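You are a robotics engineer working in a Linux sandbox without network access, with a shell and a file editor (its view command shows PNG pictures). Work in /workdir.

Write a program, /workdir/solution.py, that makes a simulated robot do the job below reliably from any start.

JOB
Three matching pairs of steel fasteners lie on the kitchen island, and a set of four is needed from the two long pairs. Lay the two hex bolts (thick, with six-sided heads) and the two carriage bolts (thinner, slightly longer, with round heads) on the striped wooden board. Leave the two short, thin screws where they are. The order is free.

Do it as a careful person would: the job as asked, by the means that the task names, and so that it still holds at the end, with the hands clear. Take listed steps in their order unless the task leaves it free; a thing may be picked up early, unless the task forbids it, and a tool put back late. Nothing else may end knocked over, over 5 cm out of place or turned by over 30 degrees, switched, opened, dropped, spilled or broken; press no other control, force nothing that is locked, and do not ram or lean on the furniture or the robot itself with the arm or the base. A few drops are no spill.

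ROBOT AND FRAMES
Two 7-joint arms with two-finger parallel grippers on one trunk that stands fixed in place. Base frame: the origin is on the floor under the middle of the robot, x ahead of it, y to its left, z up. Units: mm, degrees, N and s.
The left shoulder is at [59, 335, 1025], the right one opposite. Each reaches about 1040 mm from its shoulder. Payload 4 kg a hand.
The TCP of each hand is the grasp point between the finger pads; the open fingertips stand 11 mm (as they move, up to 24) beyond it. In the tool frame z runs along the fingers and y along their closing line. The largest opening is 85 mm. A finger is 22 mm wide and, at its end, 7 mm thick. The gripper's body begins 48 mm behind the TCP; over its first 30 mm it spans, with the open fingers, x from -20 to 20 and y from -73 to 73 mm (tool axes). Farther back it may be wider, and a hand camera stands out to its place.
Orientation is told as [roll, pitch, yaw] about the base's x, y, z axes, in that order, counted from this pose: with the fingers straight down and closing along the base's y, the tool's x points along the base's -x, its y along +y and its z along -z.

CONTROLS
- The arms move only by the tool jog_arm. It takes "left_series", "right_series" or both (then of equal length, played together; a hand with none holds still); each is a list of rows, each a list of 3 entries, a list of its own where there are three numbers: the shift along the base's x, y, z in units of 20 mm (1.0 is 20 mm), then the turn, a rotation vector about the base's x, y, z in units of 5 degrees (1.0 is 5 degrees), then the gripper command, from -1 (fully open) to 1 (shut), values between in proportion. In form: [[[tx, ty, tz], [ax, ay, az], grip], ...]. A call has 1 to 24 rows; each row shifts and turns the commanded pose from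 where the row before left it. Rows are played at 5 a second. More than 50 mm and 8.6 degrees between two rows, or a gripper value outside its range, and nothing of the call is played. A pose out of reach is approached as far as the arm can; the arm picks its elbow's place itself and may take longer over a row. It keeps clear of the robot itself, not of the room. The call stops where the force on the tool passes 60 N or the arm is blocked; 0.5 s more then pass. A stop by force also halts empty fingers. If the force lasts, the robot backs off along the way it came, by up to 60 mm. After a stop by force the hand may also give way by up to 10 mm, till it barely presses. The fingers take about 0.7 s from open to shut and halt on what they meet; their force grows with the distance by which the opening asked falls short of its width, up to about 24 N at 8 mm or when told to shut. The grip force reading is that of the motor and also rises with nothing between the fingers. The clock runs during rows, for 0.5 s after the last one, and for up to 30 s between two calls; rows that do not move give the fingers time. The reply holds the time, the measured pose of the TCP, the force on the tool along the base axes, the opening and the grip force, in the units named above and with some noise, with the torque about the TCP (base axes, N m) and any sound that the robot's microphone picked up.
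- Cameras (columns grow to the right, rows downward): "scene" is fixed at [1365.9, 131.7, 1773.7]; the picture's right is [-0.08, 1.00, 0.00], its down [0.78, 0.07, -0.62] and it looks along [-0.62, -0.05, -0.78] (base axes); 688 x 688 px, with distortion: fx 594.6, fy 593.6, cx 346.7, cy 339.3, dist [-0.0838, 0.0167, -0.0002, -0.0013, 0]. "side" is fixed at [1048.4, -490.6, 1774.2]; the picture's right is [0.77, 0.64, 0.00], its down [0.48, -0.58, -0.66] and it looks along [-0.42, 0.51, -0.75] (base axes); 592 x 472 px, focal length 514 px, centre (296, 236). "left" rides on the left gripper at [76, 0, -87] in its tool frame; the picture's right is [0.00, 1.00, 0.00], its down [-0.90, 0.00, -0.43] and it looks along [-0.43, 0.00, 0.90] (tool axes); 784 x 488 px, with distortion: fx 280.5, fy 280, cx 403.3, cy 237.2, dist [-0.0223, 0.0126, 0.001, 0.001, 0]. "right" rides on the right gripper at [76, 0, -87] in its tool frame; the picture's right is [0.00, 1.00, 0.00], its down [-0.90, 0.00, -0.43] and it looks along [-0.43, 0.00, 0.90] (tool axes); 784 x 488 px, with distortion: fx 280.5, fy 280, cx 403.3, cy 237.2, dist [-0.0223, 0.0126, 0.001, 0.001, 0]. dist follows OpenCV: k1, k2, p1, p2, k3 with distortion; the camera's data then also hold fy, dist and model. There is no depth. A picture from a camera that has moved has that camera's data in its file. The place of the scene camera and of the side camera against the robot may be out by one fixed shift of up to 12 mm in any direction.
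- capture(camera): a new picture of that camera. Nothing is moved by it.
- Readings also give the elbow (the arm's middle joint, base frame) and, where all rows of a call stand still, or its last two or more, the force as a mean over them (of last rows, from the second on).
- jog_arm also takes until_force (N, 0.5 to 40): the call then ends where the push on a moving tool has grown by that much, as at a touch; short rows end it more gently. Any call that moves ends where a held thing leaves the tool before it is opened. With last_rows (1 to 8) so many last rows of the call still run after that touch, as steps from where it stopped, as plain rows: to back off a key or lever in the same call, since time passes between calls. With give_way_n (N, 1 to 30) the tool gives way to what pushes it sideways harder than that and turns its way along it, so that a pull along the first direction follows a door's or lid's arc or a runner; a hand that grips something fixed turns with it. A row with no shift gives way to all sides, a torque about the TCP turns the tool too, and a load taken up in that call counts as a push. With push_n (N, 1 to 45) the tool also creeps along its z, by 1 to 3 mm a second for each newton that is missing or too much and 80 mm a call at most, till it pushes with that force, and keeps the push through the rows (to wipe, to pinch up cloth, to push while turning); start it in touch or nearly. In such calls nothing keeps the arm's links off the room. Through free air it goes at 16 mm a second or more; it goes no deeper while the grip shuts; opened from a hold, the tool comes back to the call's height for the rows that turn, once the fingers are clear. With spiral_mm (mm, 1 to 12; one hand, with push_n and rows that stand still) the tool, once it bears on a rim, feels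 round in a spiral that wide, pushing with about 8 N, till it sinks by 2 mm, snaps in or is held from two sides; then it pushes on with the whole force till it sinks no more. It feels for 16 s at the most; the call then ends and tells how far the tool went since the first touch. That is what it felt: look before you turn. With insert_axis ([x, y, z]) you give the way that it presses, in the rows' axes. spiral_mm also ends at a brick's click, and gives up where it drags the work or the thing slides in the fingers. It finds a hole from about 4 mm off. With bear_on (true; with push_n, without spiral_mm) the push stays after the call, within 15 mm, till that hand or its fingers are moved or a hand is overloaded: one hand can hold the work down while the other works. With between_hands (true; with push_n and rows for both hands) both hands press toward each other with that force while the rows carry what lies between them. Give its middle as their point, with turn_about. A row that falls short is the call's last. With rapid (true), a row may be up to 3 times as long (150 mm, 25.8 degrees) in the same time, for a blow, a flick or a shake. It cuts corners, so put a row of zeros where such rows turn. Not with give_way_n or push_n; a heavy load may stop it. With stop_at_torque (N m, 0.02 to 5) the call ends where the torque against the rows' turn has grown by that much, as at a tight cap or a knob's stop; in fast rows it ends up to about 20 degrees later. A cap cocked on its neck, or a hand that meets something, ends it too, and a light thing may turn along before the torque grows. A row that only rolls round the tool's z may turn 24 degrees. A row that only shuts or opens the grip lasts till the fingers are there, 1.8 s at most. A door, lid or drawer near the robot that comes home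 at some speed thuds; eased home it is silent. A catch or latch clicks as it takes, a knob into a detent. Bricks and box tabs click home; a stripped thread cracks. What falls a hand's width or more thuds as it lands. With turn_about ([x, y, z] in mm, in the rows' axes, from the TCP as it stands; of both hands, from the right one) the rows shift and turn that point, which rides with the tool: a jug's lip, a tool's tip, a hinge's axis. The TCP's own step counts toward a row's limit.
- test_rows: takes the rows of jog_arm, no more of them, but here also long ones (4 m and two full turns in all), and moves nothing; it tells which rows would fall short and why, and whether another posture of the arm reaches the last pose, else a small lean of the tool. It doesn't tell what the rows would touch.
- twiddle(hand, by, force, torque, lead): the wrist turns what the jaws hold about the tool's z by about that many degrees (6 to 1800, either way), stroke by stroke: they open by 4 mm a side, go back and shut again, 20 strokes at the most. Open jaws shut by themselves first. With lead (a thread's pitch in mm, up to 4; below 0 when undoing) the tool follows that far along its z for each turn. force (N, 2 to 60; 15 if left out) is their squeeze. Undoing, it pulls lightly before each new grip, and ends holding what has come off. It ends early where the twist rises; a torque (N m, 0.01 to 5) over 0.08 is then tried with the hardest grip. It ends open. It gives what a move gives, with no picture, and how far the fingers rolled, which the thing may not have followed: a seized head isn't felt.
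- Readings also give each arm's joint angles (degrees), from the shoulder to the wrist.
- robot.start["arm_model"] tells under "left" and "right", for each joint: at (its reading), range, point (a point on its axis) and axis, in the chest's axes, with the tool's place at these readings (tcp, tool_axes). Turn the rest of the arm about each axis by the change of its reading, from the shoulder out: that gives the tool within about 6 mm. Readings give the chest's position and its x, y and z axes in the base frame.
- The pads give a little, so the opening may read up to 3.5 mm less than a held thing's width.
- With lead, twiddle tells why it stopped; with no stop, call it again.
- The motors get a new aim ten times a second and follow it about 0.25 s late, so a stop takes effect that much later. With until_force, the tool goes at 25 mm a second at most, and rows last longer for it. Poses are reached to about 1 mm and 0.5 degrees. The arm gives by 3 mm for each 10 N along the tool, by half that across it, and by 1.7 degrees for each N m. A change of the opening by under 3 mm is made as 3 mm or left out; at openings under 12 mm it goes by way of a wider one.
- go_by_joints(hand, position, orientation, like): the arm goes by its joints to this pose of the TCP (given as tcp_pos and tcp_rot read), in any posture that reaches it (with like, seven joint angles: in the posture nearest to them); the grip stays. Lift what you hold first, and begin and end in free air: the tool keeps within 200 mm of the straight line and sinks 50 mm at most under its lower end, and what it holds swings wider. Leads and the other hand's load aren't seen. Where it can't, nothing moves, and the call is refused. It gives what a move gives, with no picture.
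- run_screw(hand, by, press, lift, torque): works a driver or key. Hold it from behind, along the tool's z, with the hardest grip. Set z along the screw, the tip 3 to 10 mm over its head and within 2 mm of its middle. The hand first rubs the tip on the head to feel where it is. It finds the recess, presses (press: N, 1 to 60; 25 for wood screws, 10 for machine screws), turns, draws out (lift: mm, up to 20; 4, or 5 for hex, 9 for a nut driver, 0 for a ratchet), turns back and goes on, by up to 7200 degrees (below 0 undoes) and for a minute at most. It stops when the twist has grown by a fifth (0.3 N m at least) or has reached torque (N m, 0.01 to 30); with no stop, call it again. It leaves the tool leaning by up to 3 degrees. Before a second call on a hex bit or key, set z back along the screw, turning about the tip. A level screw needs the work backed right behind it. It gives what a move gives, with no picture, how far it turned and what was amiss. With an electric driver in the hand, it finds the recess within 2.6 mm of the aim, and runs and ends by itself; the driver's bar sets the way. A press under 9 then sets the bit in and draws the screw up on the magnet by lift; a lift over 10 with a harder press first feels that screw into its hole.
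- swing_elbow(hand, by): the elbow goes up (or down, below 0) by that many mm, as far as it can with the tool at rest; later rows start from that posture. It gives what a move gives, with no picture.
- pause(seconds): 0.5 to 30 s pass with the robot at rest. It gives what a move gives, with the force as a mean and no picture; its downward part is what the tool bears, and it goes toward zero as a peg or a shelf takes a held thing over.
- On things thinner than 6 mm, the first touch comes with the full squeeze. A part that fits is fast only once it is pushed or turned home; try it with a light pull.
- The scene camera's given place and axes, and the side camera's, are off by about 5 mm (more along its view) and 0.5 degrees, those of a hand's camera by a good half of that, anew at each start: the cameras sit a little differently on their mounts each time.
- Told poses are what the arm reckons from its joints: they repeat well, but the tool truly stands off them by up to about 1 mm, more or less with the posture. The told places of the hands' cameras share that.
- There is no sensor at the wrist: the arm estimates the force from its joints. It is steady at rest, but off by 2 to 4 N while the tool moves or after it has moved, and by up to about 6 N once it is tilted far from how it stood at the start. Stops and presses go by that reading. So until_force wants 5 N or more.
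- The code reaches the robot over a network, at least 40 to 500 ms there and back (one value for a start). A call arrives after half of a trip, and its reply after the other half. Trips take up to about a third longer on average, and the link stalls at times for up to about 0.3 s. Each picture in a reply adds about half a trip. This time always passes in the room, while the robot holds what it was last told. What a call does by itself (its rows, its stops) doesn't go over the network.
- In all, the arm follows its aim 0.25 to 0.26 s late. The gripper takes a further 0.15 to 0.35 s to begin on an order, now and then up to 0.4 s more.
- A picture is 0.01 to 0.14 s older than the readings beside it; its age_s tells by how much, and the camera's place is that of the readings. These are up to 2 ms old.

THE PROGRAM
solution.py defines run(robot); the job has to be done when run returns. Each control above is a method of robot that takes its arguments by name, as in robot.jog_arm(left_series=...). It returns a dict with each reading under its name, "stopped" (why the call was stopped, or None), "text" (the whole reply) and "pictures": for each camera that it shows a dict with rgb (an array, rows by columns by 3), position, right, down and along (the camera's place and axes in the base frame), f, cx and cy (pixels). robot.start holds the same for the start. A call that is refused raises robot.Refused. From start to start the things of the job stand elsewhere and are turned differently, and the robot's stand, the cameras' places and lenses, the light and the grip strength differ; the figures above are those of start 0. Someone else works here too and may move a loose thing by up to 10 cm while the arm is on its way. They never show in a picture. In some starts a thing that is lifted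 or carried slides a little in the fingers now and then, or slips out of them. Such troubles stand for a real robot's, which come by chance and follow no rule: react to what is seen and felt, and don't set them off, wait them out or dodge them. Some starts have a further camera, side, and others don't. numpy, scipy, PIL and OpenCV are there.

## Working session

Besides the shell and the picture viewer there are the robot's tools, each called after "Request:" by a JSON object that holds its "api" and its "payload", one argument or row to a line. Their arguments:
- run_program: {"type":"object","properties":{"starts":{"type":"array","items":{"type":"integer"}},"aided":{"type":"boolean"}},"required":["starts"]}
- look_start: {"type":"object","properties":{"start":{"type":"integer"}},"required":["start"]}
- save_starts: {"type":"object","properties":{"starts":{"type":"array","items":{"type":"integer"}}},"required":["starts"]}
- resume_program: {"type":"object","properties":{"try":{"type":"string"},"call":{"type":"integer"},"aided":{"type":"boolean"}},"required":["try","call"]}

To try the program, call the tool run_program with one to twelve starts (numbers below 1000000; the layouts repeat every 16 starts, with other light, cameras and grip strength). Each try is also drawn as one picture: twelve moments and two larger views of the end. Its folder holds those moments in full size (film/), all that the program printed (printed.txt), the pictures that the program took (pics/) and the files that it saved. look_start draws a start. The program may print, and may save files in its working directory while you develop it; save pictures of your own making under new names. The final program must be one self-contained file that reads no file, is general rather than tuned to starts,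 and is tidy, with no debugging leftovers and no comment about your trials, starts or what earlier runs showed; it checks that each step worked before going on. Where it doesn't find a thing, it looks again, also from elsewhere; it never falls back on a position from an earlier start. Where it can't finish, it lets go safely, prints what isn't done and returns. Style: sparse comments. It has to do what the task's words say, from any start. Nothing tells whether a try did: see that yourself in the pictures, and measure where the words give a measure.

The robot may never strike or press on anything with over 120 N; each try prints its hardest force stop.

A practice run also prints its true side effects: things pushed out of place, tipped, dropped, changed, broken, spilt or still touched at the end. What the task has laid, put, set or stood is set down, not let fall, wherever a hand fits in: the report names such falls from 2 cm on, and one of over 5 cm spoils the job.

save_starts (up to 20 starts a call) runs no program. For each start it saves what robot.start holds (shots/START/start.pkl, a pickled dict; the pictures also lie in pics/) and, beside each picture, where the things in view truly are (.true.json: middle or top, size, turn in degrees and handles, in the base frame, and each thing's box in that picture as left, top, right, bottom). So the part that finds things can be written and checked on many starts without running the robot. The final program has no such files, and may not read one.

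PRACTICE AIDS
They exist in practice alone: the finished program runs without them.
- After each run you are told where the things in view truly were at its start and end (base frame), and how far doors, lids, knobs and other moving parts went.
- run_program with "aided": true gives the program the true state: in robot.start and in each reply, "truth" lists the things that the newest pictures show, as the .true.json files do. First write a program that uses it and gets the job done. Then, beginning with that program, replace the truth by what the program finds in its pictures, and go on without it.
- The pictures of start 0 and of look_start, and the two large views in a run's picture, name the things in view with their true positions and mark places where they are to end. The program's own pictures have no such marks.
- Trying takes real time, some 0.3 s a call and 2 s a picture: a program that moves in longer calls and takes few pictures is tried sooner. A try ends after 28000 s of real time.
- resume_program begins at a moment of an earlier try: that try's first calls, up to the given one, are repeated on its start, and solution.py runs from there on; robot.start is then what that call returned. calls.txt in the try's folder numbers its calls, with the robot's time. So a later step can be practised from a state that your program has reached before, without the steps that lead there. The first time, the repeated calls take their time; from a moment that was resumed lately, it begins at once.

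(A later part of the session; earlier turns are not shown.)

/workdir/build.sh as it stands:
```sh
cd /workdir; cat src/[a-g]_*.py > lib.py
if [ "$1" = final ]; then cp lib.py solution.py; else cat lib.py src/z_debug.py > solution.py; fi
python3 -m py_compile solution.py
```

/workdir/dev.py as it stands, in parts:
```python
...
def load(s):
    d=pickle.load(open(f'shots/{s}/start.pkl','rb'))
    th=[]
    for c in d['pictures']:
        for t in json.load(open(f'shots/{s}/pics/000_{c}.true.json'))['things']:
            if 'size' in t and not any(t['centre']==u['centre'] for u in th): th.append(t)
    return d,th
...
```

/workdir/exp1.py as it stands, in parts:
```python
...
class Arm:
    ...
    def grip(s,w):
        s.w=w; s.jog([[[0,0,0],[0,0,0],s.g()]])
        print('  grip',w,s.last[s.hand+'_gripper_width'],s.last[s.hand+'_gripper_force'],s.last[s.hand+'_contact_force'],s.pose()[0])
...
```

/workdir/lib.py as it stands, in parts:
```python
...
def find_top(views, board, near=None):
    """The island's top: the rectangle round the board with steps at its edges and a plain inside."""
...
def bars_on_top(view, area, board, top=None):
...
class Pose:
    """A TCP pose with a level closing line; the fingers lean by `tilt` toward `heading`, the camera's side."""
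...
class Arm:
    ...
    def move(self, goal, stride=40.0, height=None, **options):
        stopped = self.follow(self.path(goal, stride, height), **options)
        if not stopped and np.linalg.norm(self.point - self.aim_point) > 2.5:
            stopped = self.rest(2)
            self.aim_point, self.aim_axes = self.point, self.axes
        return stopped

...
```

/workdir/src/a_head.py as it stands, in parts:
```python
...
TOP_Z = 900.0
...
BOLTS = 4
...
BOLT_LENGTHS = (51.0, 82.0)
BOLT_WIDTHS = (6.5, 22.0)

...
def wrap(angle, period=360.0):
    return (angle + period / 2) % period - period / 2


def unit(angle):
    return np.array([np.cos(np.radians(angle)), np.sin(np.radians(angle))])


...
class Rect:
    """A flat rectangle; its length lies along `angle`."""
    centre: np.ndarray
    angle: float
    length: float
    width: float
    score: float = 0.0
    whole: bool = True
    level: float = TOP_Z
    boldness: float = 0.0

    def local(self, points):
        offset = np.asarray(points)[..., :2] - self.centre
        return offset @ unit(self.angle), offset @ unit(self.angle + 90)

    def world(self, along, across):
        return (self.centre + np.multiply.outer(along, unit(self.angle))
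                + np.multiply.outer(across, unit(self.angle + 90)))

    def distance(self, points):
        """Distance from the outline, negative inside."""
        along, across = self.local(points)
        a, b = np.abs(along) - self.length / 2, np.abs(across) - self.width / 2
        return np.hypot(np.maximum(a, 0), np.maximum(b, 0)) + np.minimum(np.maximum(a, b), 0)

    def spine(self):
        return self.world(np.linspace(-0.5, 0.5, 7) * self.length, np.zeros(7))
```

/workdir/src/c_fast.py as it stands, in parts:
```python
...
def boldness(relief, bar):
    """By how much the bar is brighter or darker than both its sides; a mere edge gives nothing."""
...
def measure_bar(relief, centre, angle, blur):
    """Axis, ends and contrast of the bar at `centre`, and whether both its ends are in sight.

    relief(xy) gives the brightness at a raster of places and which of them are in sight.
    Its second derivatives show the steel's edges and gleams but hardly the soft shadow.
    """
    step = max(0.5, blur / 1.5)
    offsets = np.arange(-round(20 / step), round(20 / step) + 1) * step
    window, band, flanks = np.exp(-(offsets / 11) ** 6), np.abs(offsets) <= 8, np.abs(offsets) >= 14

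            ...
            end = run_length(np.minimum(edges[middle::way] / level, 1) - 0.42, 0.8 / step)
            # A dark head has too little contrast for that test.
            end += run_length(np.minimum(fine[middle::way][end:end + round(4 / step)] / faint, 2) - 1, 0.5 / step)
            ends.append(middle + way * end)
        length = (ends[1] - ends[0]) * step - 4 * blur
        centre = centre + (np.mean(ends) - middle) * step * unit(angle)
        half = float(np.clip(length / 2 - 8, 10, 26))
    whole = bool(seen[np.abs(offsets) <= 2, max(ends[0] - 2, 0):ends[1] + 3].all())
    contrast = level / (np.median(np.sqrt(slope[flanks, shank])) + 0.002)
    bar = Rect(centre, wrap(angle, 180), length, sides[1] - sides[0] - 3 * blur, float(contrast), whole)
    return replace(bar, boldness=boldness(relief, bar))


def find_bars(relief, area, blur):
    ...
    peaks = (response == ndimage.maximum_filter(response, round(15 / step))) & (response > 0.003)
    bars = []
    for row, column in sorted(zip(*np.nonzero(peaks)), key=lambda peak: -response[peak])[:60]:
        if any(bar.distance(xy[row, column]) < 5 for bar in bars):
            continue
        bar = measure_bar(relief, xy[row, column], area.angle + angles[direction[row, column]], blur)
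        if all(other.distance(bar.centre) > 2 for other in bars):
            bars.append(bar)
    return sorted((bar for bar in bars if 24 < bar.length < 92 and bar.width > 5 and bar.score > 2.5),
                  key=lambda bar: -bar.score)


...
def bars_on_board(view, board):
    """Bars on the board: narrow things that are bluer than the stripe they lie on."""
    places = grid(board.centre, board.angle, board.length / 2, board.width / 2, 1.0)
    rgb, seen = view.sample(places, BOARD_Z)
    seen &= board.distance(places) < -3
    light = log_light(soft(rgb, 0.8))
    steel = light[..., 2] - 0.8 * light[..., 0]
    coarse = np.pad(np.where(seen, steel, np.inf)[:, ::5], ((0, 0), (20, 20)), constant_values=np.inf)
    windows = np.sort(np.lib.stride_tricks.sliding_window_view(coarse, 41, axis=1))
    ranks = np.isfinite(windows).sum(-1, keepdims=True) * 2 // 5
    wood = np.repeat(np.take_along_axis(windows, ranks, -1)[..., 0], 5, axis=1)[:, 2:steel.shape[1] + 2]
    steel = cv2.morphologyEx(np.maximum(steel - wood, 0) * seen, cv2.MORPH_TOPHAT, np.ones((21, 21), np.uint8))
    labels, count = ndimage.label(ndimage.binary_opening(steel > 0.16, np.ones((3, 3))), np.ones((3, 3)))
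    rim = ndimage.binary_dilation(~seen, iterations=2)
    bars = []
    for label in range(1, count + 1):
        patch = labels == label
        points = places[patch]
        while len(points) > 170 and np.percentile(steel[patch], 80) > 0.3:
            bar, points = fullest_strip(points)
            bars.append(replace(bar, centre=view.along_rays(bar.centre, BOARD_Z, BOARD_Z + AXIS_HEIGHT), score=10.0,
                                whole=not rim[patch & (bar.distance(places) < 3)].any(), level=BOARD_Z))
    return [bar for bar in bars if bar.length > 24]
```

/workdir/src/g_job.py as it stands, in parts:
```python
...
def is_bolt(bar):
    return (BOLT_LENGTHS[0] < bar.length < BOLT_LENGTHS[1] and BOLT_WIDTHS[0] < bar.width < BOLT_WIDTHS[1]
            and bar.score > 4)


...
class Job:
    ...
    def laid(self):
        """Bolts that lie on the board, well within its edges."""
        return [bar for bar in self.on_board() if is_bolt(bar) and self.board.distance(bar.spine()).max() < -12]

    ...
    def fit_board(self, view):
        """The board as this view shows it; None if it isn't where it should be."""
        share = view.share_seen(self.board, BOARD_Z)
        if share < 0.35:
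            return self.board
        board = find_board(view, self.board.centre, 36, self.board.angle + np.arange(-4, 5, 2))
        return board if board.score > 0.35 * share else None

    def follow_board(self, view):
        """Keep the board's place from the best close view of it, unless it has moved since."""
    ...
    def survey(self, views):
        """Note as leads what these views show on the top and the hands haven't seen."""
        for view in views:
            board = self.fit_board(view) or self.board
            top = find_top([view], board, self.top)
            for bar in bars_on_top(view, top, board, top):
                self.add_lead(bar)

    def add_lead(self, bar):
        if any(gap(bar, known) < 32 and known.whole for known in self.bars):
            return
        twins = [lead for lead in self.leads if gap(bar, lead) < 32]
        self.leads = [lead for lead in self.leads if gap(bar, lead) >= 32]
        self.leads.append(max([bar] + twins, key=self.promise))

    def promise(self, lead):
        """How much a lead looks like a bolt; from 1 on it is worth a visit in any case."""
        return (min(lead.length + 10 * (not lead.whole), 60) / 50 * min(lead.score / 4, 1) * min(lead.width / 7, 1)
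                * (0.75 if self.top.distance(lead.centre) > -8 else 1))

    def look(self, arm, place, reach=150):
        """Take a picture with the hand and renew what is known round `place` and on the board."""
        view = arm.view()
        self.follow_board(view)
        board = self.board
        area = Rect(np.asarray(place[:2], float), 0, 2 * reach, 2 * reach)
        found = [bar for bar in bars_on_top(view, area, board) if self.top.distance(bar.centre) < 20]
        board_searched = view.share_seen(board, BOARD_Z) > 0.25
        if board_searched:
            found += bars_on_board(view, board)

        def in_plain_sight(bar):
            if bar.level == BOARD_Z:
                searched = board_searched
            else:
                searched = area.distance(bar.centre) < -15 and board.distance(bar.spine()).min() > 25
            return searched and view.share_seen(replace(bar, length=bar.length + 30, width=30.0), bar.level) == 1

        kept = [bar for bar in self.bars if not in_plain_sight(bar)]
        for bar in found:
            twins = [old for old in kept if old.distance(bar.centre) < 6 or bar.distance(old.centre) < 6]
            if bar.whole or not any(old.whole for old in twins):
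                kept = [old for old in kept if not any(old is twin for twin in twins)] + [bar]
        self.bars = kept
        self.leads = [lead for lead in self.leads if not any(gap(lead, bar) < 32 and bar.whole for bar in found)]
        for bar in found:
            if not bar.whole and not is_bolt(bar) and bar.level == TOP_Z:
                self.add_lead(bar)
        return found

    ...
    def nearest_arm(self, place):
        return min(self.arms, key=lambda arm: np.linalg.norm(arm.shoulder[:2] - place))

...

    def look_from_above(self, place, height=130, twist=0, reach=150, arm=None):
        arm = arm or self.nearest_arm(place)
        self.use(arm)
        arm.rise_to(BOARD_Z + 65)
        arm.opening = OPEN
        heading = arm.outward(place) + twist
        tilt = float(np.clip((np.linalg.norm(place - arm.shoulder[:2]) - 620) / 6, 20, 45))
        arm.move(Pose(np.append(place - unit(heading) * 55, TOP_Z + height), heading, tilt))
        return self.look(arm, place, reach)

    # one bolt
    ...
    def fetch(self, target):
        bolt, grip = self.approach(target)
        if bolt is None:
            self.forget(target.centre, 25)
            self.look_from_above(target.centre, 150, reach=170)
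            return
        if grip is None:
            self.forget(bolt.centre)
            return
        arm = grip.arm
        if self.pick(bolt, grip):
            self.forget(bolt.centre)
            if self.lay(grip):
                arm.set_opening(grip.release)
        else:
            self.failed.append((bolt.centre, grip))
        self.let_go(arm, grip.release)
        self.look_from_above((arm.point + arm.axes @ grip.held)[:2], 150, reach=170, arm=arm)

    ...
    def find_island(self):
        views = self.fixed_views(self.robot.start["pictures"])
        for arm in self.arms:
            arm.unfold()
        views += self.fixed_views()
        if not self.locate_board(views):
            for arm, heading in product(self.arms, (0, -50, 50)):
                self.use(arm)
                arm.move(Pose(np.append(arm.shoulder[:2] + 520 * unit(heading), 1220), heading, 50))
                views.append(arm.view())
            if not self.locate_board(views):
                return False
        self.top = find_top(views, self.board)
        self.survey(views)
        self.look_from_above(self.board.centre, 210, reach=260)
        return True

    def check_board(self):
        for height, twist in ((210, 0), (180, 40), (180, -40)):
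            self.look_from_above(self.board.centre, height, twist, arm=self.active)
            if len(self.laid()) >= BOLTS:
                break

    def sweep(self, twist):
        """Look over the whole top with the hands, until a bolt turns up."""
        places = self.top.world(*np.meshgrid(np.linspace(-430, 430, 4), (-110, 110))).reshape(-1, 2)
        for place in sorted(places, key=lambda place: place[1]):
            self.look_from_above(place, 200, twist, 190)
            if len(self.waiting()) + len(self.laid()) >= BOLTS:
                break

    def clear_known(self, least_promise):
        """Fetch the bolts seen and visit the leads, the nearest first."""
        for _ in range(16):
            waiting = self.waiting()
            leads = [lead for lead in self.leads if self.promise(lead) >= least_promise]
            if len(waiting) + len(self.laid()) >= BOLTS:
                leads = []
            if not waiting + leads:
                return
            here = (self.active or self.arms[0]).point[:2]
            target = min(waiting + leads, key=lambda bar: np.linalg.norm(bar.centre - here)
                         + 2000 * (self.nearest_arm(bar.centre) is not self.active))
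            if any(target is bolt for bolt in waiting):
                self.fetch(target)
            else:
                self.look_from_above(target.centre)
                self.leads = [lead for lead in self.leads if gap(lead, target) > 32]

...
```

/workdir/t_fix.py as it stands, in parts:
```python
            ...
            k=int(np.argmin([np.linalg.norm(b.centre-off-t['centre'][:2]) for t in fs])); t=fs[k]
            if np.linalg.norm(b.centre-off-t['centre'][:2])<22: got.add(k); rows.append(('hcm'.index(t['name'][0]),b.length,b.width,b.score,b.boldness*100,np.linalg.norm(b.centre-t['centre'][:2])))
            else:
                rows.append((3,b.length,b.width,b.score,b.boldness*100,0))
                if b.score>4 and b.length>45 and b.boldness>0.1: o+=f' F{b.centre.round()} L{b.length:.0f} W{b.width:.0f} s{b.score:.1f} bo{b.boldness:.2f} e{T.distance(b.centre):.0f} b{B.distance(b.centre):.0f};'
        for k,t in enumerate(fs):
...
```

```bash
cd /workdir && python3 - <<'E'
def sub(path, old, new):
    s=open(path).read(); assert s.count(old)==1,(path,old,s.count(old)); open(path,'w').write(s.replace(old,new))
sub('src/a_head.py','''    boldness: float = 0.0
''','')
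C='src/c_fast.py'
sub(C,'''    contrast = level / (np.median(np.sqrt(slope[flanks, shank])) + 0.002)
    bar = Rect(centre, wrap(angle, 180), length, sides[1] - sides[0] - 3 * blur, float(contrast), whole)
    return replace(bar, boldness=boldness(relief, bar))
''','''    bar = Rect(centre, wrap(angle, 180), length, sides[1] - sides[0] - 3 * blur, whole=whole)
    return replace(bar, score=boldness(relief, bar))
''')
sub(C,'bar.score > 2.5','bar.score > 0.2')
sub(C,''' score=10.0,
                                whole''','''
                                whole''')
sub(C,'"""Axis, ends and contrast of the bar','"""Axis, ends and boldness of the bar')
E
sh build.sh; sed -i -e 's/b.boldness\*100/b.score*100/g' -e 's/if b.score>4 and b.length>45 and b.boldness>0.1:/if b.length>45:/' -e 's/ bo{b.boldness:.2f}//' t_fix.py; python3 t_fix.py | cut -c1-250 & 
python3 - <<'E'
from t_board import *
res=pickle.load(open('bt.pkl','rb'))
for s in range(16):
    o=''
    for k in (s,s+16):
        d,th=load(k); b=np.array([t for t in th if t['name'][0]=='s'][0]['centre'][:2]); ya=[t for t in th if t['name'][0]=='s'][0]['yaw']
        for c in ('scene','side'):
            B,T=res[k,c]; o+=f" | {np.round(T.centre+b-B.centre)} {T.angle} ({wrap(B.angle-90-ya,180)})"
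    print(s,o)
E
wait
```

```text
0  | [869. -72.] 90.0 (0.0) | [869. -80.] 90.5 (0.5) | [873. -80.] 90.0 (0.0) | [873. -64.] 90.0 (0.0)
1  | [756. -20.] 90.5 (0.5) | [756. -20.] 89.5 (0.5) | [752. -16.] 90.0 (0.5) | [756. -20.] 90.0 (0.5)
2  | [714. -19.] 90.0 (0.5) | [714. -19.] 90.0 (0.5) | [718. -19.] 90.0 (-0.5) | [718. -15.] 90.5 (0.5)
3  | [739. -49.] 90.5 (0.5) | [739. -61.] 89.5 (0.0) | [735. -57.] 91.0 (1.0) | [739. -53.] 90.0 (0.5)
4  | [743. -36.] 90.0 (-0.5) | [739. -36.] 89.5 (-0.5) | [739. -32.] 90.0 (-0.5) | [743. -32.] 90.0 (0.0)
5  | [ 689. -126.] 89.5 (-0.5) | [ 697. -130.] 90.0 (0.0) | [ 693. -130.] 89.0 (0.0) | [ 696. -351.] 89.0 (-0.5)
6  | [742. -70.] 90.0 (0.0) | [738. -66.] 90.0 (0.0) | [738. -70.] 89.5 (-0.5) | [738. -78.] 89.5 (0.0)
7  | [730.  27.] 90.0 (-0.5) | [730.  39.] 90.0 (-0.5) | [734.  27.] 90.5 (0.0) | [734.  31.] 91.0 (0.0)
8  | [724. -71.] 90.0 (-0.5) | [716. -71.] 89.5 (0.0) | [728. -75.] 90.0 (0.0) | [728. -59.] 90.0 (0.0)
9  | [706. -72.] 90.0 (0.0) | [706. -80.] 90.0 (0.0) | [706. -72.] 89.5 (-0.5) | [706. -76.] 90.0 (0.0)
10  | [738.  -3.] 90.0 (0.5) | [742.  -7.] 90.0 (0.5) | [740.  -1.] 91.5 (0.5) | [738.  -7.] 90.0 (-0.5)
11  | [739. -21.] 90.0 (-0.5) | [743. -25.] 89.5 (0.0) | [743. -41.] 90.0 (-0.5) | [743. -13.] 90.0 (0.0)
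12  | [ 727. -130.] 91.0 (0.5) | [ 724. -132.] 90.5 (0.0) | [ 728. -124.] 90.0 (-0.5) | [ 728. -108.] 90.0 (0.0)
13  | [797.  72.] 45.0 (-0.5) | [799.  82.] 44.5 (-0.5) | [803.  72.] 46.0 (0.5) | [803.  77.] 45.0 (0.0)
14  | [479. 567.] 135.0 (0.0) | [477. 570.] 135.0 (0.0) | [476. 578.] 134.0 (-0.5) | [646. 411.] 136.0 (0.0)
15  | [729. -10.] 90.0 (0.0) | [733. -18.] 90.0 (-0.5) | [729.  -6.] 90.0 (-0.5) | [733. -22.] 89.5 (0.0)
2 side  F[911. 534.] L47 W12 s1.3 e-3 b256; F[787. 536.] L51 W13 s1.2 e-1 b248; F[ 953. -230.] L48 W5 s1.1 e1 b131;
11 scene  F[ 981. -135.] L70 W14 s0.3 e-1 b14;
13 scene  F[957.  44.] L50 W10 s0.5 e-99 b130;
16 side  F[ 658. -321.] L57 W16 s1.1 e-26 b193; F[ 767. -264.] L68 W14 s0.9 e-135 b71; F[ 656. -621.] L55 W12 s0.7 e-18 b434; miss h[658.0, -320.0] miss h[773.0, -266.0] miss c[739.0, 431.0]
20 side  F[977. 390.] L63 W6 s0.9 e-5 b232;
22 side  miss h[700.0, -511.0]
23 scene  F[ 740. -520.] L53 W13 s1.4 e-4 b374; F[ 976. -232.] L87 W13 s1.2 e-3 b99; F[938. 576.] L73 W11 s0.4 e-2 b336;
24 scene  F[ 820. -621.] L74 W12 s1.7 e-2 b445;
25 side  F[468. 222.] L47 W5 s0.3 e0 b184;
27 side  F[ 542. -568.] L84 W5 s0.5 e-3 b431;
30 side  miss c[26.0, 799.0] miss c[279.0, 1017.0]
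1.006223201751709
h 124 [24.2  5.5  0.2 21.9  0.5] [54.   8.8  0.4 38.7  1.6] [60.3 13.2  0.7 69.8  9.2] [ 72.   16.3   1.1 113.9  21.1] [ 86.8  17.5   1.4 137.3  29.6]
c 122 [30.   5.5  0.2 23.7  1.8] [58.   7.5  0.3 34.8  2.5] [65.  11.5  0.7 71.3  9.7] [ 72.5  16.5   1.1 111.3  22.7] [ 83.   19.5   1.3 131.   35.3]
m 114 [26.   5.5  0.2 20.6  0.7] [34.6  6.7  0.2 24.4  2.1] [40.9  9.6  0.5 48.1  7.9] [48.  13.4  0.9 87.9 19.2] [ 60.   14.5   1.3 126.1  24.6]
? 34 [24.6  5.   0.3 25.6  0. ] [25.2  5.1  0.3 27.2  0. ] [40.9 12.   0.7 68.2  0. ] [ 77.5  15.8   1.5 148.3   0. ] [ 87.2  17.3   1.7 166.6   0. ]
```

```bash
cd /workdir && python3 - <<'E'
def sub(path, old, new):
    s=open(path).read(); assert s.count(old)==1,(path,old,s.count(old)); open(path,'w').write(s.replace(old,new))
G='src/g_job.py'
sub('src/a_head.py','BOLT_WIDTHS = (6.5, 22.0)','BOLT_WIDTHS = (5.0, 22.0)')
sub(G,'''    return (BOLT_LENGTHS[0] < bar.length < BOLT_LENGTHS[1] and BOLT_WIDTHS[0] < bar.width < BOLT_WIDTHS[1]
            and bar.score > 4)''','''    return BOLT_LENGTHS[0] < bar.length < BOLT_LENGTHS[1] and BOLT_WIDTHS[0] < bar.width < BOLT_WIDTHS[1]''')
sub(G,'''        """Note as leads what these views show on the top and the hands haven't seen."""
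        for view in views:
            board = self.fit_board(view) or self.board
            top = find_top([view], board, self.top)
            for bar in bars_on_top(view, top, board, top):
                self.add_lead(bar)
''','''        """Align these views on the board; note as leads what they show on the top and the hands haven't seen."""
        for view in views:
            view.position[:2] += self.board.centre - (self.fit_board(view) or self.board).centre
        self.top = self.top or find_top(views, self.board)
        for view in views:
            for bar in bars_on_top(view, self.top, self.board, self.top):
                self.add_lead(bar)
''')
sub(G,'''min(lead.score / 4, 1) * min(lead.width / 7, 1)
                * (0.75 if self.top.distance(lead.centre) > -8 else 1))''','''min(lead.score / 0.3, 1) * min(lead.width / 7, 1)
                * (0.6 if self.top.distance(lead.centre) > -12 else 1))''')
sub(G,'''if self.top.distance(bar.centre) < 20]''','''if bar.score > 0.33 and self.top.distance(bar.centre) < -6]''')
sub(G,'''    def look_from_above(self, place, height=130, twist=0, reach=150, arm=None):
        arm = arm or self.nearest_arm(place)''','''    def hover(self, place, height, twist=0, arm=None):
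        """Bring a hand camera over `place`; gives the arm."""
        arm = arm or self.nearest_arm(place)''')
sub(G,'''        arm.move(Pose(np.append(place - unit(heading) * 55, TOP_Z + height), heading, tilt))
        return self.look(arm, place, reach)
''','''        arm.move(Pose(np.append(place - unit(heading) * (30 + 0.35 * height), TOP_Z + height), heading, tilt))
        return arm

    def look_round(self, place, height=140, twist=0, arm=None):
        self.look(self.hover(place, height, twist, arm), place, 180)
''')
s=open(G).read()
s=s.replace('self.look_from_above(target.centre, 150, reach=170)','self.look_round(target.centre)')
s=s.replace('self.look_from_above((arm.point + arm.axes @ grip.held)[:2], 150, reach=170, arm=arm)','self.look_round((arm.point + arm.axes @ grip.held)[:2], arm=arm)')
s=s.replace('''        self.top = find_top(views, self.board)
        self.survey(views)
        self.look_from_above(self.board.centre, 210, reach=260)
''','''        self.follow_board(self.hover(self.board.centre, 220).view())
        self.survey(views)
''')
s=s.replace('''        for height, twist in ((210, 0), (180, 40), (180, -40)):
            self.look_from_above(self.board.centre, height, twist, arm=self.active)
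            if len(self.laid()) >= BOLTS:
                break
''','''        """Count afresh what lies on the board, from further sides if any bolt seems to be missing."""
        expected = len(self.laid())
        self.bars = [bar for bar in self.bars if bar.level == TOP_Z]
        for height, twist in ((200, 0), (170, 40), (170, -40)):
            self.look_round(self.board.centre, height, twist, self.active)
            if len(self.laid()) >= expected:
                break
''')
s=s.replace('self.look_from_above(place, 200, twist, 190)','self.look_round(place, 200, twist)')
s=s.replace('self.look_from_above(target.centre)','self.look_round(target.centre)')
assert 'look_from_above' not in s
open(G,'w').write(s)
E
sh build.sh; cat > tr.sh <<'E'
for r in "$@"; do echo "== $r"; grep -v -E "^ *[0-9.]+ (view|set_opening|carry|approach|locate)" runs/$r/trace.txt | sed -e 's/ board <.*//' -e 's/stopped in row.*changed/touch/' -e 's/; the commanded.*one//' | cut -c1-${W:-200}; done
E
cat > sm.py <<'E'
import sys,glob,re
for p in sys.argv[1:]:
  for r in sorted(glob.glob(f'runs/{p}_*'),key=lambda r:int(r.split('start')[1])):
    L=open(r+'/trace.txt').read().split('\n'); c=lambda pat:sum(bool(re.search(pat,l)) for l in L)
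    grips=' '.join(re.search(r'G\((.*?)\)',l).group(1).replace('across','a').replace('turn','').replace(' sl0','').replace(' o38','').replace(' o85.0','').replace(' ','/')+('' if 'True' in l else '!') for l in L if ' pick ' in l)
    print(r[5:],L[-2].split()[0],'views',c(' view '),'lost',c(r'approach.*\[None'),'noplan',c(r'approach.*> None\]'),'slip',c('left the tool'),'stop',c('STOP')-c('left the tool'),'layF',c(' lay .*False'),'chk',c('check_board'),'sweep',c(' sweep'),'snd',c('SOUND'),'|',grips)
E
```

```text
(no output)
```

Request:
{"api": "run_program", "payload": {
  "starts": [1,2,3,4,5,6,9,11,12,16,29,30],
  "aided": true
}}

```text
start 1: the program ran to its end; ended at 194 s after 92 calls; force stops 0; side effects: none; picture: runs/008_start1/film.png
truly, at the start (base frame, mm): hex bolt middle [725.0, -239.0, 909.0], turned -5.0 degrees; striped board middle [836.0, 52.0, 912.0], turned -172.0 degrees; hex bolt middle [883.0, -370.0, 909.0], turned 113.0 degrees; carriage bolt middle [568.0, 409.0, 907.0], turned 4.0 degrees; carriage bolt middle [781.0, 419.0, 907.0], turned -5.0 degrees; machine screw middle [615.0, 48.0, 905.0], turned 0.0 degrees; machine screw middle [616.0, -102.0, 905.0], turned 40.0 degrees
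truly, at the end (base frame, mm): hex bolt middle [802.0, -7.0, 933.0], turned -66.0 degrees; striped board middle [836.0, 52.0, 912.0], turned -172.0 degrees; hex bolt middle [852.0, -57.0, 933.0], turned 109.0 degrees; carriage bolt middle [785.0, 117.0, 931.0], turned -107.0 degrees; carriage bolt middle [837.0, 53.0, 931.0], turned -108.0 degrees
truly, parts that move: island right drawer slides from 0 (shut) to 280 (open) mm: 0 at the start, 0 to 0 on the way, 0 at the end; island left drawer slides from 0 (shut) to 280 (open) mm: 0 at the start, 0 to 0 on the way, 0 at the end
Done: the four long bolts lie on the board.

start 2: the program ran to its end; ended at 235 s after 115 calls; force stops 0; side effects: none; picture: runs/008_start2/film.png
truly, at the start (base frame, mm): hex bolt middle [693.0, -445.0, 909.0], turned -45.0 degrees; striped board middle [806.0, 89.0, 912.0], turned -5.0 degrees; hex bolt middle [803.0, -171.0, 909.0], turned -147.0 degrees; carriage bolt middle [627.0, 413.0, 907.0], turned -11.0 degrees; carriage bolt middle [617.0, 219.0, 907.0], turned -30.0 degrees; machine screw middle [577.0, -102.0, 905.0], turned 40.0 degrees; machine screw middle [576.0, 48.0, 905.0], turned 0.0 degrees
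truly, at the end (base frame, mm): hex bolt middle [746.0, 25.0, 933.0], turned -62.0 degrees; striped board middle [806.0, 89.0, 912.0], turned -5.0 degrees; hex bolt middle [830.0, 19.0, 933.0], turned -66.0 degrees; carriage bolt middle [810.0, 145.0, 931.0], turned -104.0 degrees; carriage bolt middle [779.0, 91.0, 931.0], turned -109.0 degrees; machine screw middle [577.0, -102.0, 905.0], turned 40.0 degrees
truly, parts that move: island right drawer slides from 0 (shut) to 280 (open) mm: 0 at the start, 0 to 0 on the way, 0 at the end; island left drawer slides from 0 (shut) to 280 (open) mm: 0 at the start, 0 to 0 on the way, 0 at the end
Done: the four long bolts lie on the board.

start 3: the program ran to its end; ended at 263 s after 119 calls; force stops 0; side effects: none; picture: runs/008_start3/film.png
truly, at the start (base frame, mm): hex bolt middle [833.0, -370.0, 909.0], turned 124.0 degrees; striped board middle [859.0, 7.0, 912.0], turned 175.0 degrees; hex bolt middle [791.0, -451.0, 909.0], turned -79.0 degrees; carriage bolt middle [615.0, 252.0, 907.0], turned -145.0 degrees; carriage bolt middle [790.0, 364.0, 907.0], turned 141.0 degrees; machine screw middle [601.0, -138.0, 905.0], turned 40.0 degrees; machine screw middle [600.0, 12.0, 905.0], turned 0.0 degrees
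truly, at the end (base frame, mm): hex bolt middle [905.0, -66.0, 933.0], turned 103.0 degrees; striped board middle [859.0, 7.0, 912.0], turned 175.0 degrees; hex bolt middle [837.0, -90.0, 933.0], turned -72.0 degrees; carriage bolt middle [840.0, 120.0, 931.0], turned -105.0 degrees; carriage bolt middle [821.0, 39.0, 931.0], turned 69.0 degrees; machine screw middle [601.0, -138.0, 905.0], turned 40.0 degrees
truly, parts that move: island right drawer slides from 0 (shut) to 280 (open) mm: 0 at the start, 0 to 0 on the way, 0 at the end; island left drawer slides from 0 (shut) to 280 (open) mm: 0 at the start, 0 to 0 on the way, 0 at the end
Done: the four long bolts lie on the board.

start 4: the program ran to its end; ended at 178 s after 90 calls; force stops 0; side effects: none; picture: runs/008_start4/film.png
truly, at the start (base frame, mm): hex bolt middle [689.0, -408.0, 909.0], turned -125.0 degrees; striped board middle [803.0, -40.0, 912.0], turned 13.0 degrees; hex bolt middle [831.0, -379.0, 909.0], turned 93.0 degrees; carriage bolt middle [542.0, 459.0, 907.0], turned 81.0 degrees; carriage bolt middle [866.0, 395.0, 907.0], turned 78.0 degrees; machine screw middle [601.0, -117.0, 905.0], turned 40.0 degrees; machine screw middle [600.0, 33.0, 905.0], turned 0.0 degrees
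truly, at the end (base frame, mm): hex bolt middle [783.0, -129.0, 933.0], turned -74.0 degrees; striped board middle [803.0, -40.0, 912.0], turned 13.0 degrees; hex bolt middle [792.0, -53.0, 933.0], turned 111.0 degrees; carriage bolt middle [820.0, 79.0, 931.0], turned 72.0 degrees; carriage bolt middle [804.0, 19.0, 931.0], turned 68.0 degrees; machine screw middle [601.0, -117.0, 905.0], turned 40.0 degrees
truly, parts that move: island left drawer slides from 0 (shut) to 280 (open) mm: 0 at the start, 0 to 0 on the way, 0 at the end; island right drawer slides from 0 (shut) to 280 (open) mm: 0 at the start, 0 to 0 on the way, 0 at the end
Done: the four long bolts lie on the board.

start 5: the program ran to its end; ended at 177 s after 92 calls; force stops 0; side effects: none; picture: runs/008_start5/film.png
truly, at the start (base frame, mm): hex bolt middle [513.0, -265.0, 909.0], turned 168.0 degrees; striped board middle [777.0, 30.0, 912.0], turned -90.0 degrees; hex bolt middle [746.0, -395.0, 909.0], turned 106.0 degrees; carriage bolt middle [780.0, 225.0, 907.0], turned 147.0 degrees; carriage bolt middle [727.0, 374.0, 907.0], turned -63.0 degrees; machine screw middle [557.0, -202.0, 905.0], turned 40.0 degrees; machine screw middle [556.0, -52.0, 905.0], turned 0.0 degrees
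truly, at the end (base frame, mm): hex bolt middle [680.0, -10.0, 933.0], turned 118.0 degrees; striped board middle [777.0, 30.0, 912.0], turned -90.0 degrees; hex bolt middle [863.0, -11.0, 933.0], turned 112.0 degrees; carriage bolt middle [779.0, 32.0, 931.0], turned 67.0 degrees; carriage bolt middle [678.0, 75.0, 931.0], turned -113.0 degrees; machine screw middle [557.0, -202.0, 905.0], turned 40.0 degrees
truly, parts that move: island right drawer slides from 0 (shut) to 280 (open) mm: 0 at the start, 0 to 0 on the way, 0 at the end; island left drawer slides from 0 (shut) to 280 (open) mm: 0 at the start, 0 to 0 on the way, 0 at the end
Done: the four long bolts lie on the board.

start 6: the program ran to its end; ended at 195 s after 103 calls; force stops 0; side effects: none; picture: runs/008_start6/film.png
truly, at the start (base frame, mm): hex bolt middle [700.0, -511.0, 909.0], turned 1.0 degrees; striped board middle [810.0, 2.0, 912.0], turned 2.0 degrees; hex bolt middle [629.0, -322.0, 909.0], turned -34.0 degrees; carriage bolt middle [630.0, 92.0, 907.0], turned 42.0 degrees; carriage bolt middle [879.0, 290.0, 907.0], turned -171.0 degrees; machine screw middle [600.0, 0.0, 905.0], turned 0.0 degrees; machine screw middle [601.0, -150.0, 905.0], turned 40.0 degrees
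truly, at the end (base frame, mm): hex bolt middle [782.0, 101.0, 933.0], turned 121.0 degrees; striped board middle [810.0, 2.0, 912.0], turned 2.0 degrees; hex bolt middle [772.0, -81.0, 933.0], turned -70.0 degrees; carriage bolt middle [782.0, 17.0, 931.0], turned 66.0 degrees; carriage bolt middle [853.0, -8.0, 931.0], turned 157.0 degrees; machine screw middle [601.0, -150.0, 905.0], turned 40.0 degrees
truly, parts that move: island right drawer slides from 0 (shut) to 280 (open) mm: 0 at the start, 0 to 0 on the way, 0 at the end; island left drawer slides from 0 (shut) to 280 (open) mm: 0 at the start, 0 to 0 on the way, 0 at the end
Done: the four long bolts lie on the board.

start 9: the program ran to its end; ended at 160 s after 88 calls; force stops 0; side effects: none; picture: runs/008_start9/film.png
truly, at the start (base frame, mm): hex bolt middle [648.0, -390.0, 909.0], turned -173.0 degrees; striped board middle [778.0, 0.0, 912.0], turned 2.0 degrees; hex bolt middle [638.0, -253.0, 909.0], turned -74.0 degrees; carriage bolt middle [601.0, 403.0, 907.0], turned 13.0 degrees; carriage bolt middle [727.0, 318.0, 907.0], turned 161.0 degrees; machine screw middle [568.0, -2.0, 905.0], turned 0.0 degrees
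truly, at the end (base frame, mm): hex bolt middle [741.0, -96.0, 933.0], turned 109.0 degrees; striped board middle [778.0, 0.0, 912.0], turned 2.0 degrees; hex bolt middle [752.0, -25.0, 933.0], turned -66.0 degrees; carriage bolt middle [758.0, 114.0, 931.0], turned 73.0 degrees; carriage bolt middle [734.0, 57.0, 931.0], turned 68.0 degrees; machine screw middle [569.0, -152.0, 905.0], turned 40.0 degrees
truly, parts that move: island right drawer slides from 0 (shut) to 280 (open) mm: 0 at the start, 0 to 0 on the way, 0 at the end; island left drawer slides from 0 (shut) to 280 (open) mm: 0 at the start, 0 to 0 on the way, 0 at the end
Done: the four long bolts lie on the board.

start 11: the program ran to its end; ended at 193 s after 97 calls; force stops 0; side effects: none; picture: runs/008_start11/film.png
truly, at the start (base frame, mm): hex bolt middle [586.0, -353.0, 909.0], turned -120.0 degrees; striped board middle [831.0, 31.0, 912.0], turned 3.0 degrees; hex bolt middle [721.0, -394.0, 909.0], turned 172.0 degrees; carriage bolt middle [645.0, 373.0, 907.0], turned 128.0 degrees; carriage bolt middle [782.0, 398.0, 907.0], turned 135.0 degrees; machine screw middle [601.0, -104.0, 905.0], turned 40.0 degrees; machine screw middle [600.0, 46.0, 905.0], turned 0.0 degrees
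truly, at the end (base frame, mm): hex bolt middle [805.0, -12.0, 933.0], turned -67.0 degrees; striped board middle [831.0, 31.0, 912.0], turned 3.0 degrees; hex bolt middle [793.0, -82.0, 933.0], turned 109.0 degrees; carriage bolt middle [804.0, 56.0, 931.0], turned 69.0 degrees; carriage bolt middle [786.0, 127.0, 931.0], turned 74.0 degrees
truly, parts that move: island right drawer slides from 0 (shut) to 280 (open) mm: 0 at the start, 0 to 0 on the way, 0 at the end; island left drawer slides from 0 (shut) to 280 (open) mm: 0 at the start, 0 to 0 on the way, 0 at the end
Done: the four long bolts lie on the board.

start 12: the program ran to its end; ended at 197 s after 107 calls; force stops 0; side effects: none; picture: runs/008_start12/film.png
truly, at the start (base frame, mm): hex bolt middle [843.0, -275.0, 909.0], turned -155.0 degrees; striped board middle [780.0, 60.0, 912.0], turned -1.0 degrees; hex bolt middle [690.0, -434.0, 909.0], turned 170.0 degrees; carriage bolt middle [564.0, 358.0, 907.0], turned 82.0 degrees; carriage bolt middle [667.0, 327.0, 907.0], turned -54.0 degrees; machine screw middle [587.0, -52.0, 905.0], turned 0.0 degrees; machine screw middle [588.0, -202.0, 905.0], turned 40.0 degrees
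truly, at the end (base frame, mm): hex bolt middle [766.0, -90.0, 931.0], turned 147.0 degrees; striped board middle [780.0, 60.0, 912.0], turned -1.0 degrees; hex bolt middle [737.0, -12.0, 933.0], turned 116.0 degrees; carriage bolt middle [738.0, 57.0, 931.0], turned 68.0 degrees; carriage bolt middle [752.0, 113.0, 931.0], turned -107.0 degrees; machine screw middle [588.0, -202.0, 905.0], turned 40.0 degrees
truly, parts that move: island right drawer slides from 0 (shut) to 280 (open) mm: 0 at the start, 0 to 0 on the way, 0 at the end; island left drawer slides from 0 (shut) to 280 (open) mm: 0 at the start, 0 to 0 on the way, 0 at the end
Done: the four long bolts lie on the board.

start 16: the program ran to its end; ended at 286 s after 139 calls; force stops 0; side effects: none; picture: runs/008_start16/film.png
truly, at the start (base frame, mm): hex bolt middle [658.0, -320.0, 909.0], turned 94.0 degrees; striped board middle [941.0, 0.0, 912.0], turned 2.0 degrees; hex bolt middle [773.0, -266.0, 909.0], turned -132.0 degrees; carriage bolt middle [739.0, 431.0, 907.0], turned -103.0 degrees; carriage bolt middle [890.0, 251.0, 907.0], turned 91.0 degrees
truly, at the end (base frame, mm): hex bolt middle [658.0, -320.0, 909.0], turned 94.0 degrees; striped board middle [941.0, 0.0, 912.0], turned 2.0 degrees; hex bolt middle [903.0, -114.0, 933.0], turned -76.0 degrees; carriage bolt middle [898.0, -1.0, 931.0], turned -112.0 degrees; carriage bolt middle [898.0, 81.0, 931.0], turned 74.0 degrees
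truly, parts that move: island right drawer slides from 0 (shut) to 280 (open) mm: 0 at the start, 0 to 0 on the way, 0 at the end
Not done: only 3 of the 4 long bolts were seen to lie on the board.

start 29: the program ran to its end; ended at 182 s after 87 calls; force stops 0; side effects: none; picture: runs/008_start29/film.png
truly, at the start (base frame, mm): hex bolt middle [862.0, 405.0, 909.0], turned 36.0 degrees; striped board middle [692.0, 118.0, 912.0], turned 139.0 degrees; hex bolt middle [920.0, 436.0, 909.0], turned -26.0 degrees; carriage bolt middle [466.0, -222.0, 907.0], turned 140.0 degrees; carriage bolt middle [470.0, -314.0, 907.0], turned 31.0 degrees; island right drawer middle [560.0, -41.0, 767.0], slid to 0.0 (shut 0.0, open 280.0); machine screw middle [846.0, -73.0, 905.0], turned 135.0 degrees
truly, at the end (base frame, mm): hex bolt middle [690.0, 116.0, 933.0], turned 72.0 degrees; striped board middle [692.0, 118.0, 912.0], turned 139.0 degrees; hex bolt middle [734.0, 189.0, 933.0], turned -13.0 degrees; carriage bolt middle [597.0, 72.0, 931.0], turned 128.0 degrees; carriage bolt middle [659.0, 37.0, 931.0], turned 122.0 degrees
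truly, parts that move: island right drawer slides from 0 (shut) to 280 (open) mm: 0 at the start, 0 to 0 on the way, 0 at the end
Done: the four long bolts lie on the board.

start 30: the program ran to its end; ended at 179 s after 85 calls; force stops 0; side effects: none; picture: runs/008_start30/film.png
truly, at the start (base frame, mm): hex bolt middle [585.0, 448.0, 909.0], turned -77.0 degrees; striped board middle [469.0, 677.0, 912.0], turned 47.0 degrees; hex bolt middle [672.0, 335.0, 909.0], turned 109.0 degrees; carriage bolt middle [26.0, 799.0, 907.0], turned -80.0 degrees; carriage bolt middle [279.0, 1017.0, 907.0], turned -48.0 degrees; machine screw middle [322.0, 527.0, 905.0], turned 45.0 degrees; machine screw middle [428.0, 422.0, 905.0], turned 85.0 degrees
truly, at the end (base frame, mm): hex bolt middle [533.0, 556.0, 933.0], turned -69.0 degrees; striped board middle [469.0, 677.0, 912.0], turned 47.0 degrees; hex bolt middle [468.0, 677.0, 933.0], turned 129.0 degrees; carriage bolt middle [501.0, 629.0, 931.0], turned -56.0 degrees; carriage bolt middle [446.0, 736.0, 931.0], turned -44.0 degrees; machine screw middle [428.0, 422.0, 905.0], turned 85.0 degrees; machine screw middle [322.0, 527.0, 905.0], turned 45.0 degrees
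truly, parts that move: island right drawer slides from 0 (shut) to 280 (open) mm: 0 at the start, 0 to 0 on the way, 0 at the end; island left drawer slides from 0 (shut) to 280 (open) mm: 0 at the start, 0 to 0 on the way, 0 at the end
Done: the four long bolts lie on the board.
```

```bash
cd /workdir; python3 sm.py 008; W=230 sh tr.sh 008_start16 | grep -v -E "feel_down|LAG" | tail -n +18 | head -50
```

```text
008_start1 193.7 views 23 lost 0 noplan 0 slip 0 stop 0 layF 0 chk 1 sweep 0 snd 0 | l/a/-8/t30 l/a/180/t15 r/a/0/t25 r/a/0/t30
008_start2 235.3 views 27 lost 0 noplan 0 slip 2 stop 0 layF 1 chk 1 sweep 0 snd 0 | l/a/0/t15 l/a/0/t10! l/a/0/t20/sl7 l/a/0/t20/sl7 r/a/8/t35 r/a/0/t20
008_start3 262.8 views 33 lost 0 noplan 0 slip 0 stop 0 layF 0 chk 3 sweep 1 snd 0 | l/a/0/t25 r/a/0/t25 r/a/0/t25 l/a/0/t25
008_start4 178.1 views 22 lost 0 noplan 0 slip 0 stop 0 layF 0 chk 1 sweep 0 snd 0 | r/a/0/t20 r/a/0/t15 l/a/0/t25 l/a/0/t25
008_start5 176.9 views 23 lost 1 noplan 0 slip 0 stop 0 layF 0 chk 1 sweep 0 snd 0 | l/a/0/t25 l/a/0/t0 r/a/0/t5 r/a/0/t35
008_start6 194.7 views 24 lost 0 noplan 0 slip 2 stop -1 layF 0 chk 1 sweep 0 snd 0 | l/a/0/t20 l/END/90/t25! l/END/90/t30 r/a/0/t15 r/a/0/t30
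008_start9 160.2 views 21 lost 0 noplan 0 slip 0 stop 0 layF 0 chk 1 sweep 0 snd 0 | r/a/0/t15 r/a/180/t10 l/a/0/t10 l/a/0/t10
008_start11 192.6 views 25 lost 1 noplan 0 slip 0 stop 0 layF 0 chk 1 sweep 0 snd 0 | l/a/0/t20 l/a/0/t15 r/a/0/t25 r/a/0/t20
008_start12 196.9 views 27 lost 1 noplan 0 slip 2 stop 0 layF 2 chk 1 sweep 0 snd 0 | l/a/0/t10 l/a/0/t10 r/END/90/t20 r/a/0/t15 r/a/0/t15
008_start16 285.3 views 44 lost 2 noplan 0 slip 0 stop 0 layF 0 chk 5 sweep 0 snd 0 | r/a/0/t35 l/a/0/t35 l/a/0/t40
008_start29 181.9 views 20 lost 0 noplan 0 slip 0 stop 0 layF 0 chk 1 sweep 0 snd 0 | l/a/16/t35 l/END/270/t45 r/a/0/t0 r/a/0/t5
008_start30 179.1 views 21 lost 0 noplan 0 slip 1 stop 0 layF 1 chk 1 sweep 0 snd 0 | l/a/0/t0 l/a/0/t0 l/a/0/t0 l/a/0/t10
  85.9 look [r [ 903. -114.] 180] -> [<907,-115 a17 L60 W8 s0 B>]
  90.2 look [r [ 661. -614.] 180] -> []
  98.5 look [l [889. 252.] 180] -> [<889,250 a1 L66 W8 s1.2>]
  98.5 plan [<889,250 a1 L66 W8 s1.2>] -> G(l across turn0 t35 sl0 o38) 
 100.9 look [l [889. 250.]] -> [<889,250 a1 L66 W7 s1.2>]
 103.0 look [l [889. 250.]] -> [<888,250 a0 L65 W8 s1.3>]
 113.3 pick [<888,250 a0 L65 W8 s1.3> G(l across turn0 t35 sl0 o38)] -> True 
 115.7 look [l [896.  82.] 40] -> [<909,-120 a21 L51 W7 s0 cut B>]
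 120.2 lay [G(l across turn0 t35 sl0 o38)] -> True 
 124.6 look [l [895.  82.] 180] -> [<897,80 a-16 L69 W6 s0 B> <905,-120 a23 L62 W9 s0 B>]
 128.1 look [l [744. 414.] 180] -> [<741,430 a-13 L65 W8 s1.1>]
 128.1 plan [<741,430 a-13 L65 W8 s1.1>] -> G(l across turn0 t40 sl0 o38) 
 132.3 look [l [741. 430.]] -> [<740,430 a-12 L66 W8 s1.1>]
 134.7 look [l [740. 430.]] -> [<741,429 a-12 L64 W7 s1.2 cut>]
 145.1 pick [<741,429 a-12 L64 W7 s1.2 cut> G(l across turn0 t40 sl0 o38)] -> True 
 149.8 look [l [899.  -2.] 40] -> [<903,-118 a20 L65 W9 s0 B>]
 154.6 lay [G(l across turn0 t40 sl0 o38)] -> True 
 159.5 look [l [899.  -1.] 180] -> [<914,75 a-15 L41 W8 s0 cut B> <906,-117 a19 L61 W9 s0 B> <901,-3 a-23 L65 W8 s0 B>]
 162.2 look [l [941.  -1.] 180] -> [<896,80 a-15 L68 W6 s0 B> <905,-117 a19 L60 W8 s0 B> <900,-4 a-22 L66 W6 s0 B>]
 162.2 check_board [] -> None 
 167.3 survey [[v v]] -> None <873,-81 a90 L1100 W480 s2> leads <661,-319 a9 L54 W16 s1.1 cut>1.20 <661,-617 a-0 L52 W10 s0.8 cut>1.20
 172.3 look [r [ 661. -319.] 180] -> [<730,-155 a-47 L41 W11 s0.94>]
 176.8 look [r [ 661. -617.] 180] -> []
 183.2 look [r [941.  -1.] 180] -> [<897,80 a-14 L68 W8 s0 cut B> <901,-3 a-23 L67 W7 s0 B>]
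 186.9 look [r [941.  -1.] 180] -> [<898,80 a-13 L70 W10 s0 B> <901,-2 a-23 L67 W8 s0 B> <896,-118 a20 L39 W7 s0 cut B>]
 191.3 look [r [941.  -1.] 180] -> [<914,76 a-16 L46 W8 s0 cut B> <907,-117 a18 L60 W8 s0 B> <901,-3 a-23 L65 W7 s0 B>]
 191.3 check_board [] -> None 
 196.5 survey [[v v]] -> None <873,-81 a90 L1100 W480 s2> leads <662,-315 a9 L54 W16 s1.1 cut>1.20 <661,-614 a0 L50 W12 s0.82 cut>1.20
 201.4 look [r [ 662. -315.] 180] -> [<730,-155 a-46 L41 W11 s0.96>]
 206.1 look [r [ 661. -614.] 180] -> []
 212.1 look [r [941.  -1.] 180] -> [<898,80 a-14 L68 W8 s0 B> <901,-3 a-23 L66 W7 s0 B>]
 215.7 look [r [941.  -1.] 180] -> [<898,80 a-13 L70 W9 s0 B> <901,-2 a-24 L67 W8 s0 B> <895,-119 a21 L37 W7 s0 cut B>]
 220.5 look [r [941.  -1.] 180] -> [<912,76 a-14 L40 W8 s0 cut B> <910,-116 a20 L54 W8 s0 B> <901,-3 a-22 L65 W7 s0 B>]
 220.5 check_board [] -> None 
 225.7 survey [[v v]] -> None <873,-81 a90 L1100 W480 s2> leads <662,-319 a10 L54 W16 s1.1 cut>1.20 <660,-618 a-0 L50 W12 s0.81 cut>1.20
 230.6 look [r [ 662. -319.] 180] -> [<730,-155 a-46 L42 W11 s0.9>]
 235.1 look [r [ 660. -618.] 180] -> []
 241.4 look [r [941.  -1.] 180] -> [<898,80 a-13 L70 W8 s0 cut B> <901,-3 a-23 L67 W7 s0 B>]
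 244.9 look [r [941.  -1.] 180] -> [<898,80 a-14 L69 W9 s0 B> <900,-2 a-24 L67 W8 s0 B> <896,-117 a17 L40 W8 s0 cut B>]
 249.5 look [r [941.  -1.] 180] -> [<914,76 a-16 L45 W8 s0 cut B> <909,-116 a18 L55 W9 s0 B> <902,-3 a-22 L66 W7 s0 B>]
 249.5 check_board [] -> None 
 254.9 survey [[v v]] -> None <873,-81 a90 L1100 W480 s2> leads <662,-314 a9 L54 W16 s1.1 cut>1.20 <661,-614 a-0 L51 W12 s0.79 cut>1.20
 260.9 look [r [ 662. -314.] 180] -> [<730,-155 a-46 L41 W11 s0.97>]
 265.4 look [r [ 661. -614.] 180] -> []
 271.7 look [r [941.  -1.] 180] -> [<898,80 a-13 L69 W9 s0 B> <901,-3 a-23 L66 W7 s0 B>]
 275.2 look [r [941.  -1.] 180] -> [<898,80 a-13 L70 W10 s0 B> <901,-3 a-23 L68 W8 s0 B> <896,-118 a22 L39 W7 s0 cut B>]
 280.1 look [r [941.  -1.] 180] -> [<914,76 a-15 L45 W9 s0 cut B> <906,-117 a17 L59 W9 s0 B> <901,-3 a-23 L66 W7 s0 B>]
 280.1 check_board [] -> None 
 285.3 survey [[v v]] -> None <873,-81 a90 L1100 W480 s2> leads <662,-315 a9 L54 W16 s1.1 cut>1.20 <661,-612 a0 L51 W8 s0.8 cut>1.20
 285.3 end [<731,-2 a90 L40 W7 s0.6> <730,-155 a-46 L41 W11 s0.97> <898,80 a-13 L70 W10 s0 B> <906,-117 a17 L59 W9 s0 B> <901,-3 a-23 L66 W7 s0 B>]
```

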